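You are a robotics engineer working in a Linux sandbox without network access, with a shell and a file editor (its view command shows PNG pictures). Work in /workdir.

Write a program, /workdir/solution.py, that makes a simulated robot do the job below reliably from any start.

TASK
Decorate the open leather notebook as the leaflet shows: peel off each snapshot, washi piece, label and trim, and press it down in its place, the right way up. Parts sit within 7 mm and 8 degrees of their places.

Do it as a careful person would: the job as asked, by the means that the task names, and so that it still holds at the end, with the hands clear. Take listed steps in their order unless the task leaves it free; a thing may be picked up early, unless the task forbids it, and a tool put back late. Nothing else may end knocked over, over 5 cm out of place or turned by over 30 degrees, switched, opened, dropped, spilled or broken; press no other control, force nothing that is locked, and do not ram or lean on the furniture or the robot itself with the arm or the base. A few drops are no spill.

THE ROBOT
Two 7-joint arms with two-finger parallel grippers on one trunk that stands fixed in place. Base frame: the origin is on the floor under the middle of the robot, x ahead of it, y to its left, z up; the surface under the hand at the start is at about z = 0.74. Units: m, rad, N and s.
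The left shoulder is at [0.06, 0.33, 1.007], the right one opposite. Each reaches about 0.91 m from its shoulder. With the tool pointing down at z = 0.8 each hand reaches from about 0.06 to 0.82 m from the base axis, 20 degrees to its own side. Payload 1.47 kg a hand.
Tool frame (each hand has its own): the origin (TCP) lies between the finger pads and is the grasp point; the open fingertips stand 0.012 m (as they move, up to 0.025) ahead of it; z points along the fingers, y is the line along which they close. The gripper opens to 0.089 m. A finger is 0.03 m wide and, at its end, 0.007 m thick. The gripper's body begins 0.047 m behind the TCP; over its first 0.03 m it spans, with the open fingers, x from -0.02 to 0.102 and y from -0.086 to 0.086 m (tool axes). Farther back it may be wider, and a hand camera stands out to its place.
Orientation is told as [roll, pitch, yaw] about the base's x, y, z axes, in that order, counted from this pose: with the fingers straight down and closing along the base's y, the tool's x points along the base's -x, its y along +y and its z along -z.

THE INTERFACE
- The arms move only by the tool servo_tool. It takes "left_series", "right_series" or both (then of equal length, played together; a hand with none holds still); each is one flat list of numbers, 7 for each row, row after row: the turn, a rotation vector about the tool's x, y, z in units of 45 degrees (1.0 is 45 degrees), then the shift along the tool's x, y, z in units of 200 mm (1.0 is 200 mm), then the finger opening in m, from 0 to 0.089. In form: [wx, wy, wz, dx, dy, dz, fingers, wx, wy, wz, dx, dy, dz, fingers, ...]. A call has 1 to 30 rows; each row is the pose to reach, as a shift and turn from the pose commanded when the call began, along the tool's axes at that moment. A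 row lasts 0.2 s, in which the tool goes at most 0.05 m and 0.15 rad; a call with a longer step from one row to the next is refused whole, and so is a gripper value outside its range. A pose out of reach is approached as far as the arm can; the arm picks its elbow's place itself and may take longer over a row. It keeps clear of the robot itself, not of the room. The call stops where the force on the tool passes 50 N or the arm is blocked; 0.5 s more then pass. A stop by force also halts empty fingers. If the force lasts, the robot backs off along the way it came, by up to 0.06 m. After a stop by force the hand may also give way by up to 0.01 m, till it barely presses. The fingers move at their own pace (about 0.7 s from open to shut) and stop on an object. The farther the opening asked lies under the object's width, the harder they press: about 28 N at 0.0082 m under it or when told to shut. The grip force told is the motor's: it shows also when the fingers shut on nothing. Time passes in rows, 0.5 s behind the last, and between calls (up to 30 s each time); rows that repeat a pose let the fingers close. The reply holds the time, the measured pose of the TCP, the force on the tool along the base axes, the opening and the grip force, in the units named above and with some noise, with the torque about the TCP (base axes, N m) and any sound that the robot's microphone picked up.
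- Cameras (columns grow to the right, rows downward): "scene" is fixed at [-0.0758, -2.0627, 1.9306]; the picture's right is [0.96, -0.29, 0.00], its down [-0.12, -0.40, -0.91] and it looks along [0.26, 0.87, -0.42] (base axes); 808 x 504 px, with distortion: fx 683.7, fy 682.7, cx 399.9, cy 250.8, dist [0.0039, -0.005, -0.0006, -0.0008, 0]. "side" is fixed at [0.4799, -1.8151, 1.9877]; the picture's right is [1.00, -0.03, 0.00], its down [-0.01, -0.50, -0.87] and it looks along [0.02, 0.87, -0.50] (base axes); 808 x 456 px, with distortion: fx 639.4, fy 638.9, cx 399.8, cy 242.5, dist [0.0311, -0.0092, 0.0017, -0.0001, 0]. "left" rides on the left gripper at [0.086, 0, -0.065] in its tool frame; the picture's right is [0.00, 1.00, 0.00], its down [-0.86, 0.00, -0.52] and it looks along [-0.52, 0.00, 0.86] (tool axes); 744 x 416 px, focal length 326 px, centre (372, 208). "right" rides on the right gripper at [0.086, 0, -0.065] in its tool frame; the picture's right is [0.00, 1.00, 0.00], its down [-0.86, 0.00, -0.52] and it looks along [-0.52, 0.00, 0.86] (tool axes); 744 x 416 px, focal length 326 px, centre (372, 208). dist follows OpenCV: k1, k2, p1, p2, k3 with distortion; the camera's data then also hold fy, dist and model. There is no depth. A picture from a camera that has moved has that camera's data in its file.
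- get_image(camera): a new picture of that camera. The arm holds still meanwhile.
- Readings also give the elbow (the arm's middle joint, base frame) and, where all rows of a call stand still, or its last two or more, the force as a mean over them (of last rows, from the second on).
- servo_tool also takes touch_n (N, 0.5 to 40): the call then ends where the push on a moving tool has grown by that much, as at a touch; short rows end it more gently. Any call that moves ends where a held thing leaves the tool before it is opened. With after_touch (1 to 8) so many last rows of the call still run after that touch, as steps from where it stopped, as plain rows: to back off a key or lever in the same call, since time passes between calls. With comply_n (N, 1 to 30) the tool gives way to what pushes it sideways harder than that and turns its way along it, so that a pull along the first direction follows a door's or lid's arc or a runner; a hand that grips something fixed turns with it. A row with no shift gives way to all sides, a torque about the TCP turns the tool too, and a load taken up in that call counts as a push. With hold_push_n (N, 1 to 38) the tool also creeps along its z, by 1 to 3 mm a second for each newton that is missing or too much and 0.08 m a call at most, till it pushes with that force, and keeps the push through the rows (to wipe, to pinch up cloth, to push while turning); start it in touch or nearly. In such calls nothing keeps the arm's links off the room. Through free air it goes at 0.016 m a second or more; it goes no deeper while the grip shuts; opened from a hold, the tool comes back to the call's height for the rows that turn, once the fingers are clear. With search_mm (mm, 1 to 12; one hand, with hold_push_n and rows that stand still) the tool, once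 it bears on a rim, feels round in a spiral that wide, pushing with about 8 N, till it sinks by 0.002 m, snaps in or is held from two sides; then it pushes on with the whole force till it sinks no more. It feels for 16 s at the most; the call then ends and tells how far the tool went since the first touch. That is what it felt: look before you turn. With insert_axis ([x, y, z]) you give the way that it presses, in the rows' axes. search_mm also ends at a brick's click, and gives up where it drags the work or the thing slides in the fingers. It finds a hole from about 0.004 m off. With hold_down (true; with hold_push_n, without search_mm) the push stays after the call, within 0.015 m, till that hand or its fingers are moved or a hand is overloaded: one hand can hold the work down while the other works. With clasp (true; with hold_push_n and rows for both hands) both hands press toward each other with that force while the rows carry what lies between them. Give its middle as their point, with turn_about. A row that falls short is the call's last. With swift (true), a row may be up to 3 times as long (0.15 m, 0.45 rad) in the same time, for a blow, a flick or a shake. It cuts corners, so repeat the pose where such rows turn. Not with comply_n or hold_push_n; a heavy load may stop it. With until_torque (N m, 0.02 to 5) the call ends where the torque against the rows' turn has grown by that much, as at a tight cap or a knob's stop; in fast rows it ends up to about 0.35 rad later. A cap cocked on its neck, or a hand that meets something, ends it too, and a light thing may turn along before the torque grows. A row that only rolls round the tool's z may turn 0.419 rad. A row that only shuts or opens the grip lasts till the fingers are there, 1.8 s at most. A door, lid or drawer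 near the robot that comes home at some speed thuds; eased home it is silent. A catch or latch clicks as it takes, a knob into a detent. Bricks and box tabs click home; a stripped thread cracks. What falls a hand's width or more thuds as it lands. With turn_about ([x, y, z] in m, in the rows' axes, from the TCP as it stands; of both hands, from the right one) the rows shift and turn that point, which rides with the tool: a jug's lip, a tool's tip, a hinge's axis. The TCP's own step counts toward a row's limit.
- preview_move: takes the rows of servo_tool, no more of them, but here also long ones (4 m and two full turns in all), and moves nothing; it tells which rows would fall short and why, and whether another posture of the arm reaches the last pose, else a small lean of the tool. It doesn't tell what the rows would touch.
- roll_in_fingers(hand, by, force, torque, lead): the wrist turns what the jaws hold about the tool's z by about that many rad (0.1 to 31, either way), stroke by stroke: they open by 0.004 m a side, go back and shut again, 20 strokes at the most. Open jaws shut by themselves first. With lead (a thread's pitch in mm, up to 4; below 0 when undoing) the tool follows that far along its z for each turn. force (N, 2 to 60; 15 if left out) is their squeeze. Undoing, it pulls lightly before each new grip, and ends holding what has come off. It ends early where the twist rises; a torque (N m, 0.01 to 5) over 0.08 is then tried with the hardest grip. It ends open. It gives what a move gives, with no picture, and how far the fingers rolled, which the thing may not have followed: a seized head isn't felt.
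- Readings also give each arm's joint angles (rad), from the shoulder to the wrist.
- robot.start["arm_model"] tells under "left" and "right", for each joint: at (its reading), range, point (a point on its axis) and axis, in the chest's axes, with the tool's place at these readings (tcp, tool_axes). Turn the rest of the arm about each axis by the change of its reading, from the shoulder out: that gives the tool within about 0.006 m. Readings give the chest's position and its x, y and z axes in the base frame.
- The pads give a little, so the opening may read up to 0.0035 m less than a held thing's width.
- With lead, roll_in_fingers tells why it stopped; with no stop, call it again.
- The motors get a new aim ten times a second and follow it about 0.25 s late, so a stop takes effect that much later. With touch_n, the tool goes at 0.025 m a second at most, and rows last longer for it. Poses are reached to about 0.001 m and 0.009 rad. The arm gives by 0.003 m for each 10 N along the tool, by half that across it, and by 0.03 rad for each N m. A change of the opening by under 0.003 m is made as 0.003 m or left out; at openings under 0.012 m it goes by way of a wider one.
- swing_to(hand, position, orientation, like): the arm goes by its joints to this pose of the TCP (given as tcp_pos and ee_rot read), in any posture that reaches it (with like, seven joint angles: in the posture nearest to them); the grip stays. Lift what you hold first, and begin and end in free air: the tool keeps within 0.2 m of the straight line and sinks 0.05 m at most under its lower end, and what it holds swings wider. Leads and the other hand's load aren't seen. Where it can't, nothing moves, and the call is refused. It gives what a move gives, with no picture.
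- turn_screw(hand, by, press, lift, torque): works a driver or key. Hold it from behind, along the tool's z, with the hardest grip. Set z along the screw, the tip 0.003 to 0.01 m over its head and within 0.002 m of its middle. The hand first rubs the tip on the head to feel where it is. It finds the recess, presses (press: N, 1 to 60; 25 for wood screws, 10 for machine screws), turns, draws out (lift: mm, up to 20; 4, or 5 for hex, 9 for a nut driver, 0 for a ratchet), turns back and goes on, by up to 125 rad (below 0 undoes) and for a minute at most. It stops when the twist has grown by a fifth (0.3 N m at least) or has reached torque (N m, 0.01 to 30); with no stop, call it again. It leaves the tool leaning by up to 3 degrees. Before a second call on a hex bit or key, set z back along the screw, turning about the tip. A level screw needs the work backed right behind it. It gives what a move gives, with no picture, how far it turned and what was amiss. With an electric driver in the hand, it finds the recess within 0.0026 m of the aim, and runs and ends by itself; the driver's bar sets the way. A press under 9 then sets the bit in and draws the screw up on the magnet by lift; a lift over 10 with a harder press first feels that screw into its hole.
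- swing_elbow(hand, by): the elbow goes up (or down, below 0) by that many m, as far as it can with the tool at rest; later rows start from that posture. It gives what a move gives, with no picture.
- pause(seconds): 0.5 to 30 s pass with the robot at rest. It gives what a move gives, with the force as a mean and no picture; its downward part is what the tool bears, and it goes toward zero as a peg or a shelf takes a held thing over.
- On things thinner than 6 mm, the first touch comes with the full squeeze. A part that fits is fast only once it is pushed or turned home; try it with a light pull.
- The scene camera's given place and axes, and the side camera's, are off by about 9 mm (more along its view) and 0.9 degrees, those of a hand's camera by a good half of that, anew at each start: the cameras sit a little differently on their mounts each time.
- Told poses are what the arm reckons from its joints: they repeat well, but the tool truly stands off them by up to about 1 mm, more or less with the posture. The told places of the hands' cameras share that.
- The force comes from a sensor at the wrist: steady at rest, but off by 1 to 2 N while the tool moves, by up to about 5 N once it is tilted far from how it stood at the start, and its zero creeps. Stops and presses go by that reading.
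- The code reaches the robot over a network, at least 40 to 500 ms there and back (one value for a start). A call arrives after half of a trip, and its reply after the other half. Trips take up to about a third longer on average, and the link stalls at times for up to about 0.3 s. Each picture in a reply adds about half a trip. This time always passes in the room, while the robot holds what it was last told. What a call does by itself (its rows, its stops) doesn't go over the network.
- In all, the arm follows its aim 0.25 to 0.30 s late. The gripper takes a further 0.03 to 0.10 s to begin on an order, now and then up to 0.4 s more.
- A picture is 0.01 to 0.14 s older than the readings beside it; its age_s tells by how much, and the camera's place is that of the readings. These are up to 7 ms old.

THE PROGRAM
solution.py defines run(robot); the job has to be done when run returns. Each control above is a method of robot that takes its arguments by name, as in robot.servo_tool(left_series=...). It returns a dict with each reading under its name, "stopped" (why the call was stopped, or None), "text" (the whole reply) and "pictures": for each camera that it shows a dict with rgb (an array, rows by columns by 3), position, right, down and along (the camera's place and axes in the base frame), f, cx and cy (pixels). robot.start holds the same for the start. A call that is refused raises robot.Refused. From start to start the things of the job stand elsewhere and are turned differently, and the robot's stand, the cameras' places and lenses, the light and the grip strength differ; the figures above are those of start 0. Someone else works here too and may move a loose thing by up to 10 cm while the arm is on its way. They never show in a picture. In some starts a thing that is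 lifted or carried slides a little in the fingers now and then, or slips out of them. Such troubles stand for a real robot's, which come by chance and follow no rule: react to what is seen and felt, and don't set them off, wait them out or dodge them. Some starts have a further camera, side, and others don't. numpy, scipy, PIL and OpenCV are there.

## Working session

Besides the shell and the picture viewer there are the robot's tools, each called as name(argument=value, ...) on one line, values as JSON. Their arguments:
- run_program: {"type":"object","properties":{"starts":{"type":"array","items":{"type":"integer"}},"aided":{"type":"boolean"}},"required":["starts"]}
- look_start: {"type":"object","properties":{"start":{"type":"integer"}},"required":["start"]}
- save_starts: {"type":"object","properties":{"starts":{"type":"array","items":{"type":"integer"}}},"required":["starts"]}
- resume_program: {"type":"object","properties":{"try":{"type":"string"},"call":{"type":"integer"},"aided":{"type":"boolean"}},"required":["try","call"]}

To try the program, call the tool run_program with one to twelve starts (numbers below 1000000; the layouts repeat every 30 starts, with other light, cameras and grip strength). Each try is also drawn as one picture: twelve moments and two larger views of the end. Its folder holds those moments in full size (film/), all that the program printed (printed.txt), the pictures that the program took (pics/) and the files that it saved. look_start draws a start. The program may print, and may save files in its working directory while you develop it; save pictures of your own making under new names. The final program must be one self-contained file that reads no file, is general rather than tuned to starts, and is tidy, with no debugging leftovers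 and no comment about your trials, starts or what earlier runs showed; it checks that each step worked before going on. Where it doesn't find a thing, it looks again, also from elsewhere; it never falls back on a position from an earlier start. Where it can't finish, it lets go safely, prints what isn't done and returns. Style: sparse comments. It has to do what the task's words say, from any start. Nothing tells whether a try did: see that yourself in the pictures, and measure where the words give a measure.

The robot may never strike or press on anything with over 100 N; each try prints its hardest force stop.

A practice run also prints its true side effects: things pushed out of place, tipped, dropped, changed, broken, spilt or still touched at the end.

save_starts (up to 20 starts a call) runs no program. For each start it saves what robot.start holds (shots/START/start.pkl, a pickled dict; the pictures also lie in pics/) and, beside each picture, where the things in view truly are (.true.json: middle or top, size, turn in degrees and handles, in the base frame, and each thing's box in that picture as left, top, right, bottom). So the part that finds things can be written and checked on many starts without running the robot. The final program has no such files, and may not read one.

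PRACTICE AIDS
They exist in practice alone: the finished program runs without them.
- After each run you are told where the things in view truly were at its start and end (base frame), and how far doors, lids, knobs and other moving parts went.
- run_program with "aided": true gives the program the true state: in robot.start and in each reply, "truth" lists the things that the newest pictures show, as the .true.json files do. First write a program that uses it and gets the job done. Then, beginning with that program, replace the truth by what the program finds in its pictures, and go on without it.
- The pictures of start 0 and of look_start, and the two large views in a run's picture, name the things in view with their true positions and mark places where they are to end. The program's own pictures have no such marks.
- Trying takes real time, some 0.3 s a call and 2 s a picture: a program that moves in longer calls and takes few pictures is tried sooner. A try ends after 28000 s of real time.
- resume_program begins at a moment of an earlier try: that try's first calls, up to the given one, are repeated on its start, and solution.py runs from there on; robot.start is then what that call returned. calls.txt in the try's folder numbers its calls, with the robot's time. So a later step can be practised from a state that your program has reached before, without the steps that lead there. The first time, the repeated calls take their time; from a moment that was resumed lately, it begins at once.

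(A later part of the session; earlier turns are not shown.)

run_program(starts=[80,111,115,99], aided=true)

```text
start 80: the program ran to its end; ended at 1063 s after 661 calls; force stops 0; side effects: none; picture: runs/081_start80/film.png
truly, at the start (base frame, m): small lake snapshot middle [0.548, 0.397, 0.819], turned -90.0 degrees; small meadow snapshot middle [0.536, 0.292, 0.819], turned -90.0 degrees; small sunset snapshot middle [0.536, -0.092, 0.819], turned -90.0 degrees; small snow snapshot middle [0.546, -0.197, 0.819], turned -90.0 degrees; long beige washi piece middle [0.398, 0.315, 0.787], turned 0.0 degrees; long teal washi piece middle [0.398, 0.265, 0.787], turned 0.0 degrees; long red washi piece middle [0.398, -0.065, 0.787], turned 0.0 degrees; long blue washi piece middle [0.398, -0.115, 0.787], turned 0.0 degrees; yellow caption label middle [0.535, 0.482, 0.819], turned 0.0 degrees; pink caption label middle [0.535, -0.282, 0.819], turned 0.0 degrees; stick-on wax seal middle [0.387, 0.39, 0.79], turned -90.0 degrees; stick-on gold star middle [0.388, 0.46, 0.79], turned -90.0 degrees; stick-on purple heart middle [0.387, -0.19, 0.79], turned -90.0 degrees; stick-on mint button middle [0.387, -0.26, 0.79], turned -90.0 degrees; sticker project board middle [0.455, 0.1, 0.779], turned -90.0 degrees; open leather notebook middle [0.49, 0.1, 0.75], turned -90.0 degrees
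truly, at the end (base frame, m): small lake snapshot middle [0.549, 0.174, 0.753], turned -89.0 degrees; small meadow snapshot middle [0.45, 0.166, 0.753], turned -90.0 degrees; small sunset snapshot middle [0.559, 0.056, 0.753], turned -89.0 degrees; small snow snapshot middle [0.469, 0.043, 0.753], turned -89.0 degrees; long beige washi piece middle [0.491, 0.168, 0.753], turned -89.0 degrees; long teal washi piece middle [0.517, 0.055, 0.753], turned -90.0 degrees; long red washi piece middle [0.42, 0.049, 0.753], turned -91.0 degrees; long blue washi piece middle [0.55, 0.13, 0.753], turned 2.0 degrees; yellow caption label middle [0.403, 0.179, 0.753], turned -90.0 degrees; pink caption label middle [0.4, 0.034, 0.753], turned -89.0 degrees; stick-on wax seal middle [0.405, 0.134, 0.755], turned -89.0 degrees; stick-on gold star middle [0.448, 0.088, 0.755], turned -89.0 degrees; stick-on purple heart middle [0.486, 0.09, 0.755], turned -89.0 degrees; stick-on mint button middle [0.401, 0.084, 0.755], turned -89.0 degrees
  2.4  0. ] 1.0
    [882s #532] book True 0.12 [490.8 106. ] 0.7 err [ 0.7 -3.  -0.3] -0.3
    [882s #532] flat [-1.  1.  0.] 0.0
    [882s #532] lay w 0.4 
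    [890s #536] release w 22.3 -1,4,14 0,-1,6
    [891s #538] onpage [ 2.5 -2.5  0. ] 0.0 TRUE OFF [2.7 0.3 0. ] -1.0
    [902s #543] press w 0.0 
    [904s #545] onpage [ 2.5 -2.   0. ] 0.0 TRUE OFF [ 2.7 -0.7  0. ] -1.0
[908s #548] wax seal left 180 0 90 90
    [908s #549] pinpoint 0.61 from guess [-1.  0.  0.] 0.0 err [ 0.8 -0.3 -0.3] -0.2 
    [923s #559] carry w 32.8 
    [924s #561] pinpoint 0.66 from guess [ 0.5 -1.   0. ] 0.0 err [ 0.8 -0.3 -0.3] -0.3 TRUE OFF [ 0.8 -1.2  0. ] 0.0
    [930s #564] press w 0.0 
    [931s #566] pinpoint 0.64 from guess [ 0.5 -1.   0. ] 0.0 err [ 1.  -0.6 -0.3] -0.2 TRUE OFF [ 0.8 -1.2  0. ] 0.0
[940s #572] gold star left -18 0 90 90
    [940s #573] pinpoint 0.63 from guess [-1.5 -1.   0. ] 0.0 err [ 0.1 -0.8 -0.3] -0.2 
    [956s #583] carry w 35.3 0,1,3
    [958s #585] pinpoint 0.57 from guess [-0.  -2.5  0. ] 1.0 err [-0.4 -2.5 -0.3] 0.8 TRUE OFF [ 0.  -1.6  0. ] 0.0
    [963s #588] press w 0.0 
    [965s #590] pinpoint 0.57 from guess [ 0. -2.  0.] 1.0 err [-0.2 -2.  -0.3] 0.8 TRUE OFF [ 0.  -1.6  0. ] 0.0
[974s #595] purple heart left 0 0 90 90
    [974s #596] pinpoint 0.52 from guess [1.5 1.  0. ] 0.0 err [-0.3 -0.3 -0.3] -0.2 
    [990s #606] carry w 34.4 
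    [992s #608] pinpoint 0.44 from guess [0.6 0.4 0. ] -6.5 err [ 0.1 -0.1 -0.3] -6.6 TRUE OFF [ 0.1 -0.4  0. ] 0.0
    [1005s #618] carry w 34.0 
    [1006s #620] pinpoint 0.46 from guess [-0.1 -1.5  0. ] 6.0 err [-0.  -0.9 -0.3] -0.2 TRUE OFF [-1.  -1.4  0. ] 6.0
    [1021s #630] carry w 34.4 -1,1,3
    [1022s #632] pinpoint 0.48 from guess [-0.5 -0.5  0. ] 0.0 err [ 0.4 -0.8 -0.3] -0.3 TRUE OFF [-1.9 -0.4  0. ] 0.0
    [1027s #635] press w 0.0 
    [1028s #637] pinpoint 0.45 from guess [-1.  -0.5  0. ] 0.0 err [-0.9 -0.8 -0.3] -0.3 TRUE OFF [-0.9 -0.4  0. ] 0.0
[1033s #640] mint button left 0 0 90 90
    [1033s #641] pinpoint 0.53 from guess [ 0.5 -0.   0. ] 0.0 err [-2.1 -1.  -0.3] -0.2 
    [1050s #652] carry w 30.4 
    [1052s #654] pinpoint 0.5 from guess [ 1.5 -0.5  0. ] 0.0 err [-0.5 -0.6 -0.3] -0.3 TRUE OFF [ 1.2 -0.1  0. ] 0.0
    [1057s #657] press w 0.0 
    [1058s #659] pinpoint 0.48 from guess [ 1.  -1.5  0. ] 0.0 err [-0.3 -1.6 -0.3] -0.4 TRUE OFF [ 1.2 -0.1  0. ] 0.0
All parts are pressed down in their places.
END 1063.1 661 72.10508912 book (array([491. , 109.2, 752.7]), np.float64(0.6))

start 111: the program ran to its end; ended at 1325 s after 813 calls; force stops 0; side effects: none; picture: runs/081_start111/film.png
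truly, at the start (base frame, m): small lake snapshot middle [0.498, 0.247, 0.819], turned -90.0 degrees; small meadow snapshot middle [0.486, 0.142, 0.819], turned -90.0 degrees; small sunset snapshot middle [0.486, -0.242, 0.819], turned -90.0 degrees; small snow snapshot middle [0.496, -0.347, 0.819], turned -90.0 degrees; long beige washi piece middle [0.348, 0.165, 0.787], turned 0.0 degrees; long teal washi piece middle [0.348, 0.115, 0.787], turned 0.0 degrees; long red washi piece middle [0.348, -0.215, 0.787], turned 0.0 degrees; long blue washi piece middle [0.348, -0.265, 0.787], turned 0.0 degrees; yellow caption label middle [0.485, 0.332, 0.819], turned 0.0 degrees; pink caption label middle [0.485, -0.432, 0.819], turned 0.0 degrees; stick-on wax seal middle [0.337, 0.24, 0.79], turned -90.0 degrees; stick-on gold star middle [0.338, 0.31, 0.79], turned -90.0 degrees; stick-on purple heart middle [0.337, -0.34, 0.79], turned -90.0 degrees; stick-on mint button middle [0.337, -0.41, 0.79], turned -90.0 degrees; open leather notebook middle [0.44, -0.05, 0.75], turned -90.0 degrees; sticker project board middle [0.405, -0.05, 0.779], turned -90.0 degrees
truly, at the end (base frame, m): small lake snapshot middle [0.502, 0.015, 0.753], turned -91.0 degrees; small meadow snapshot middle [0.401, 0.005, 0.753], turned -91.0 degrees; small sunset snapshot middle [0.508, -0.104, 0.753], turned -91.0 degrees; small snow snapshot middle [0.417, -0.115, 0.753], turned -91.0 degrees; long beige washi piece middle [0.349, 0.164, 0.787], turned 0.0 degrees; long teal washi piece middle [0.467, -0.105, 0.753], turned -92.0 degrees; long red washi piece middle [0.37, -0.109, 0.753], turned -91.0 degrees; long blue washi piece middle [0.503, -0.029, 0.753], turned -1.0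 degrees; yellow caption label middle [0.359, 0.027, 0.753], turned -95.0 degrees; pink caption label middle [0.348, -0.118, 0.753], turned -88.0 degrees; stick-on wax seal middle [0.356, -0.021, 0.755], turned -91.0 degrees; stick-on gold star middle [0.397, -0.065, 0.755], turned -91.0 degrees; stick-on purple heart middle [0.437, -0.067, 0.755], turned -93.0 degrees; stick-on mint button middle [0.351, -0.067, 0.755], turned -91.0 degrees
UE OFF [-0.2  1.5  0. ] 3.0
    [1097s #672] press w 0.0 
    [1098s #674] onpage [-0.1  1.   0. ] 3.0 TRUE OFF [-0.2  1.5  0. ] 3.0
[1109s #679] yellow label right 270 1 38 68
    [1109s #680] pinpoint 0.64 from guess [-0.   0.1  0. ] 0.0 err [-1.  -0.2  0.3] 0.0 
    [1122s #687] peel w 0.3 q [ 1.3  1.  -0.1  0.9 -0.9  1.1  0. ] 
    [1132s #692] flat [-2.5  2.5  0. ] 1.0
    [1140s #697] flat [ 1.1 -0.9  0. ] 5.0
    [1148s #702] flat [0. 0. 0.] 0.0
    [1148s #702] lay w 0.3 
    [1156s #706] release w 23.1 -1,-1,8 -1,-3,7
    [1158s #708] onpage [0.5 0.5 0. ] -3.0 TRUE OFF [0.7 0.8 0. ] -3.0
    [1169s #713] press w 0.0 
    [1171s #715] onpage [0.5 0.5 0. ] -3.0 TRUE OFF [0.7 1.8 0. ] -4.0
[1180s #720] wax seal right 0 0 90 90
    [1180s #721] pinpoint 0.45 from guess [-3.5  0.   0. ] 0.0 err [-2.  -0.7  0.3] 0.0 
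    [1196s #731] carry w 32.9 
    [1197s #733] pinpoint 0.58 from guess [-1. -1.  0.] 0.0 err [-1.1 -0.3  0.3] -0.0 TRUE OFF [ 1.  -1.2  0. ] 0.0
    [1203s #736] press w 0.0 
    [1204s #738] pinpoint 0.6 from guess [-1. -1.  0.] 0.0 err [-0.7 -0.   0.3] -0.0 TRUE OFF [-0.  -1.2  0. ] 0.0
[1216s #744] gold star left 198 0 90 90
    [1216s #745] pinpoint 0.61 from guess [-0.5 -1.   0. ] -1.0 err [ 0.5 -0.2  0.3] -1.0 
    [1235s #755] carry w 34.3 
    [1237s #757] pinpoint 0.52 from guess [-1.  1.  0.] -0.0 err [ 0.6 -0.6  0.3] -0.2 TRUE OFF [-1.3  0.8  0. ] 0.0
    [1242s #760] press w 0.0 
    [1244s #762] pinpoint 0.5 from guess [-1.   0.5  0. ] 0.0 err [ 0.8 -1.2  0.3] -0.3 TRUE OFF [-1.3  1.8  0. ] 0.0
[1256s #768] purple heart right 0 0 90 90
    [1256s #769] pinpoint 0.45 from guess [-1.5 -1.   0. ] 2.5 err [ 1.  -0.3  0.3] 2.5 
    [1272s #779] carry w 34.3 
    [1274s #781] pinpoint 0.47 from guess [-0.5 -0.5  0. ] -0.5 err [ 0.5 -0.3  0.3] 1.5 TRUE OFF [-0.3  0.4  0. ] -2.0
    [1280s #784] press w 0.0 
    [1281s #786] pinpoint 0.46 from guess [-0.  -0.5  0. ] -0.5 err [0.8 0.1 0.3] 1.5 TRUE OFF [-0.3 -0.6  0. ] -2.0
[1289s #789] mint button right 180 0 90 90
    [1289s #790] pinpoint 0.49 from guess [0.5 1.  0. ] 0.0 err [ 2.5 -0.3  0.3] 0.0 
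    [1307s #801] carry w 30.4 
    [1314s #806] pinpoint 0.48 from guess [-1.5  0.5  0. ] 0.0 err [ 0.6 -0.3  0.3] 0.1 TRUE OFF [-1.   0.7  0. ] 0.0
    [1320s #809] press w 0.0 
    [1321s #811] pinpoint 0.5 from guess [0. 2. 0.] 0.0 err [ 0.1 -0.7  0.3] 0.1 TRUE OFF [1.  2.7 0. ] 0.0
Not done: beige washi
END 1325.2 813 84.890144968 book (array([443.1, -46.8, 753.3]), np.float64(-0.9))

start 115: the program ran to its end; ended at 902 s after 564 calls; force stops 1, the hardest at 50 N; side effects: none; picture: runs/081_start115/film.png
truly, at the start (base frame, m): small lake snapshot middle [0.548, 0.447, 0.819], turned -90.0 degrees; small meadow snapshot middle [0.536, 0.342, 0.819], turned -90.0 degrees; small sunset snapshot middle [0.536, -0.042, 0.819], turned -90.0 degrees; small snow snapshot middle [0.546, -0.147, 0.819], turned -90.0 degrees; long beige washi piece middle [0.398, 0.365, 0.787], turned 0.0 degrees; long teal washi piece middle [0.398, 0.315, 0.787], turned 0.0 degrees; long red washi piece middle [0.398, -0.015, 0.787], turned 0.0 degrees; long blue washi piece middle [0.398, -0.065, 0.787], turned 0.0 degrees; yellow caption label middle [0.535, 0.532, 0.819], turned 0.0 degrees; pink caption label middle [0.535, -0.232, 0.819], turned 0.0 degrees; stick-on wax seal middle [0.387, 0.44, 0.79], turned -90.0 degrees; stick-on gold star middle [0.388, 0.51, 0.79], turned -90.0 degrees; stick-on purple heart middle [0.387, -0.14, 0.79], turned -90.0 degrees; stick-on mint button middle [0.387, -0.21, 0.79], turned -90.0 degrees; sticker project board middle [0.455, 0.15, 0.779], turned -90.0 degrees; open leather notebook middle [0.49, 0.15, 0.75], turned -90.0 degrees
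truly, at the end (base frame, m): small lake snapshot middle [0.555, 0.211, 0.753], turned -89.0 degrees; small meadow snapshot middle [0.461, 0.201, 0.753], turned -90.0 degrees; small sunset snapshot middle [0.564, 0.094, 0.753], turned -89.0 degrees; small snow snapshot middle [0.475, 0.079, 0.753], turned -89.0 degrees; long beige washi piece middle [0.502, 0.205, 0.753], turned -89.0 degrees; long teal washi piece middle [0.525, 0.091, 0.753], turned -90.0 degrees; long red washi piece middle [0.428, 0.086, 0.753], turned -89.0 degrees; long blue washi piece middle [0.556, 0.162, 0.753], turned 0.0 degrees; yellow caption label middle [0.409, 0.217, 0.753], turned -93.0 degrees; pink caption label middle [0.405, 0.075, 0.753], turned -90.0 degrees; stick-on wax seal middle [0.41, 0.172, 0.755], turned -90.0 degrees; stick-on gold star middle [0.455, 0.124, 0.755], turned -90.0 degrees; stick-on purple heart middle [0.493, 0.126, 0.755], turned -91.0 degrees; stick-on mint button middle [0.409, 0.121, 0.756], turned -90.0 degrees
0.2  0. ] 0.0
    [710s #421] press w 0.0 
    [716s #426] onpage [-1. -1.  0.] -1.0 TRUE OFF [-2.4 -0.   0. ] -1.0
[726s #432] yellow label left 270 1 38 68
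    [726s #433] pinpoint 0.65 from guess [ 3.  -0.5  0. ] 0.0 err [ 1.  -0.7 -0.2] 0.0 
    [737s #440] peel w 0.3 q [-0.8 -0.2  0.3  2.5  1.7  0.4 -0.4] 
    [746s #447] flat [-1.8 -4.7  0. ] 16.0
    [754s #452] flat [0.5 6.  0. ] -10.0
    [761s #457] flat [-1.1 -0.9  0. ] -3.0
    [761s #457] lay w 0.3 
    [768s #461] release w 22.4 0,2,10 0,-2,7
    [769s #463] onpage [ 2.3 -3.2  0. ] -4.0 TRUE OFF [ 3.2 -1.9  0. ] -3.0
    [780s #468] press w 0.0 
    [781s #470] onpage [ 2.3 -3.2  0. ] -4.0 TRUE OFF [ 3.2 -1.9  0. ] -3.0
[784s #473] wax seal left 180 0 90 90
    [784s #474] pinpoint 0.64 from guess [0.5 0.  0. ] 0.0 err [ 1.  -0.5 -0.2] 0.0 
    [798s #484] carry w 32.8 
    [799s #486] pinpoint 0.58 from guess [-1. -0.  0.] 0.0 err [ 0.3 -0.6 -0.2] 0.5 TRUE OFF [-0.6 -0.7  0. ] 0.0
    [804s #489] press w 0.0 
    [805s #491] pinpoint 0.61 from guess [-1. -0.  0.] 0.0 err [ 0.9 -0.5 -0.2] 0.5 TRUE OFF [-0.6 -0.7  0. ] 0.0
[814s #497] gold star left -18 0 90 90
    [814s #498] pinpoint 0.61 from guess [-0.5 -1.   0. ] -1.0 err [-0.5 -1.  -0.2] -1.0 
    [829s #508] carry w 34.7 
    [830s #510] pinpoint 0.57 from guess [-0.5 -3.   0. ] 0.0 err [-0.9 -0.5 -0.2] 0.4 TRUE OFF [ 0.4 -3.4  0. ] 0.0
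    [835s #513] press w 0.0 -3,0,14
    [836s #515] pinpoint 0.57 from guess [ 1.  -2.5  0. ] 0.0 err [-0.4  0.  -0.2] 0.5 TRUE OFF [ 1.4 -3.4  0. ] 0.0
[845s #520] purple heart left 0 0 90 90
    [845s #521] pinpoint 0.48 from guess [0.  0.5 0. ] 2.0 err [-0.5 -1.  -0.2] 2.0 
    [859s #532] carry w 34.4 0,0,3
    [861s #534] pinpoint 0.44 from guess [ 0.6 -0.5  0. ] -4.0 err [-0.  -0.9 -0.2] -2.6 TRUE OFF [ 0.4 -0.5  0. ] -1.0
    [866s #537] press w 0.0 
    [867s #539] pinpoint 0.45 from guess [ 0.5 -0.5  0. ] 0.0 err [ 0.4  0.2 -0.2] 1.5 TRUE OFF [-0.6 -1.5  0. ] -1.0
[876s #544] mint button left 0 0 90 90
    [876s #545] pinpoint 0.54 from guess [-1.   0.5  0. ] 0.0 err [-2.  -1.5 -0.2] 0.0 
    [890s #555] carry w 29.6 
    [892s #557] pinpoint 0.49 from guess [ 1.  -0.5  0. ] 0.0 err [-2.3 -0.3 -0.2] 0.4 TRUE OFF [ 2.6 -1.7  0. ] 0.0
    [896s #560] press w 0.0 
    [897s #562] pinpoint 0.49 from guess [ 1. -1.  0.] 0.0 err [-1.9 -0.6 -0.2] 0.5 TRUE OFF [ 2.6 -1.7  0. ] 0.0
All parts are pressed down in their places.
END 901.9 564 67.333258355 book (array([497.5, 146.4, 752.8]), np.float64(0.5))

start 99: the program ran to its end; ended at 964 s after 484 calls; force stops 0; side effects: none; picture: runs/081_start99/film.png
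truly, at the start (base frame, m): small lake snapshot middle [0.648, 0.447, 0.819], turned -90.0 degrees; small meadow snapshot middle [0.636, 0.342, 0.819], turned -90.0 degrees; small sunset snapshot middle [0.636, -0.042, 0.819], turned -90.0 degrees; small snow snapshot middle [0.646, -0.147, 0.819], turned -90.0 degrees; long beige washi piece middle [0.498, 0.365, 0.787], turned 0.0 degrees; long teal washi piece middle [0.498, 0.315, 0.787], turned 0.0 degrees; long red washi piece middle [0.498, -0.015, 0.787], turned 0.0 degrees; long blue washi piece middle [0.498, -0.065, 0.787], turned 0.0 degrees; yellow caption label middle [0.635, 0.532, 0.819], turned 0.0 degrees; pink caption label middle [0.635, -0.232, 0.819], turned 0.0 degrees; stick-on wax seal middle [0.487, 0.44, 0.79], turned -90.0 degrees; stick-on gold star middle [0.488, 0.51, 0.79], turned -90.0 degrees; stick-on purple heart middle [0.487, -0.14, 0.79], turned -90.0 degrees; stick-on mint button middle [0.487, -0.21, 0.79], turned -90.0 degrees; sticker project board middle [0.555, 0.15, 0.779], turned -90.0 degrees; open leather notebook middle [0.59, 0.15, 0.75], turned -90.0 degrees
truly, at the end (base frame, m): small lake snapshot middle [0.654, 0.213, 0.753], turned -90.0 degrees; small meadow snapshot middle [0.555, 0.203, 0.753], turned -90.0 degrees; small sunset snapshot middle [0.663, 0.094, 0.753], turned -90.0 degrees; small snow snapshot middle [0.571, 0.083, 0.753], turned -90.0 degrees; long beige washi piece middle [0.6, 0.208, 0.753], turned -90.0 degrees; long teal washi piece middle [0.623, 0.094, 0.753], turned -90.0 degrees; long red washi piece middle [0.527, 0.088, 0.753], turned -90.0 degrees; long blue washi piece middle [0.654, 0.167, 0.753], turned 0.0 degrees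; yellow caption label middle [0.511, 0.223, 0.753], turned -90.0 degrees; pink caption label middle [0.504, 0.077, 0.753], turned -90.0 degrees; stick-on wax seal middle [0.508, 0.174, 0.755], turned -90.0 degrees; stick-on gold star middle [0.551, 0.129, 0.755], turned -90.0 degrees; stick-on purple heart middle [0.59, 0.13, 0.756], turned -89.0 degrees; stick-on mint button middle [0.502, 0.125, 0.756], turned -90.0 degrees
3 
    [743s #356] release w 22.8 -5,4,15 0,-1,7
    [744s #358] onpage [0.  0.5 0. ] 0.0 TRUE OFF [0.2 2.2 0. ] 0.0
    [757s #363] press w 0.0 
    [759s #365] onpage [0.  0.5 0. ] -1.0 TRUE OFF [0.2 2.2 0. ] 0.0
[767s #368] yellow label left 270 1 38 68
    [767s #369] pinpoint 0.62 from guess [ 4.5 -0.9  0. ] 0.0 err [ 1.6 -1.1  1.2] -0.1 
    [783s #376] peel w 0.3 q [ 0.4  0.2 -0.7  2.2  1.8  0.4 -0.3] 
    [792s #381] flat [-1.6  2.4  0. ] 3.0
    [792s #381] lay w 0.3 
    [801s #385] release w 22.1 -1,2,11 0,-1,6
    [803s #387] onpage [0.  0.5 0. ] 0.0 TRUE OFF [0.2 2.1 0. ] 0.0
    [815s #392] press w 0.0 
    [817s #394] onpage [0.5 0.5 0. ] 0.0 TRUE OFF [0.2 2.1 0. ] 0.0
[822s #397] wax seal left 180 0 90 90
    [822s #398] pinpoint 0.57 from guess [ 2.  -0.5  0. ] 0.0 err [ 1.4 -0.6  1.2] -0.1 
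    [839s #408] carry w 32.7 
    [841s #410] pinpoint 0.49 from guess [ 0.5 -1.   0. ] 0.0 err [ 2.7 -1.3  1.2] 0.1 TRUE OFF [-0.6 -0.7  0. ] 0.0
    [847s #413] press w 0.0 
    [848s #415] pinpoint 0.53 from guess [ 0.5 -1.   0. ] 0.0 err [ 1.9 -0.5  1.2] 0.0 TRUE OFF [ 0.4 -1.7  0. ] 0.0
[854s #418] gold star left 162 0 90 90
    [854s #419] pinpoint 0.54 from guess [ 2. -2.  0.] -1.0 err [ 1.  -0.8  1.2] -1.1 
    [874s #429] carry w 34.3 
    [875s #431] pinpoint 0.48 from guess [-1. -1.  0.] -0.0 err [ 0.5 -0.9  1.2] 0.1 TRUE OFF [ 0.4 -1.4  0. ] 0.0
    [882s #435] press w 0.0 
    [884s #437] pinpoint 0.45 from guess [-1.  -1.5  0. ] -1.0 err [ 0.6 -1.3  1.2] -0.9 TRUE OFF [ 0.4 -0.4  0. ] 0.0
[893s #442] purple heart left 0 0 90 90
    [893s #443] pinpoint 0.49 from guess [2.5 0.5 0. ] -0.5 err [ 1.5 -0.6  1.2] -0.6 
    [911s #453] carry w 34.3 
    [913s #455] pinpoint 0.46 from guess [-0.5 -0.   0. ] 0.0 err [ 0.8 -0.   1.2] -1.0 TRUE OFF [0.4 0.5 0. ] 1.0
    [920s #458] press w 0.0 -6,4,14
    [921s #460] pinpoint 0.43 from guess [-0.5 -0.   0. ] 0.0 err [ 0.7 -0.2  1.2] -0.9 TRUE OFF [-0.6  0.5  0. ] 1.0
[931s #464] mint button right 180 0 90 90
    [931s #465] pinpoint 0.49 from guess [2.5 1.  0. ] 0.0 err [ 0.8 -0.6  1.2] -0.1 
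    [949s #475] carry w 30.4 
    [951s #477] pinpoint 0.44 from guess [-2. -1.  0.] 0.0 err [-0.9  0.   1.2] 0.1 TRUE OFF [-1.4 -0.7  0. ] 0.0
    [957s #480] press w 0.0 
    [959s #482] pinpoint 0.47 from guess [-0.5 -1.   0. ] 0.0 err [ 0.6 -0.7  1.2] 0.1 TRUE OFF [-1.4 -0.7  0. ] 0.0
All parts are pressed down in their places.
END 963.7 484 59.695852723 book (array([594.7, 149.7, 754.2]), np.float64(0.1))
```

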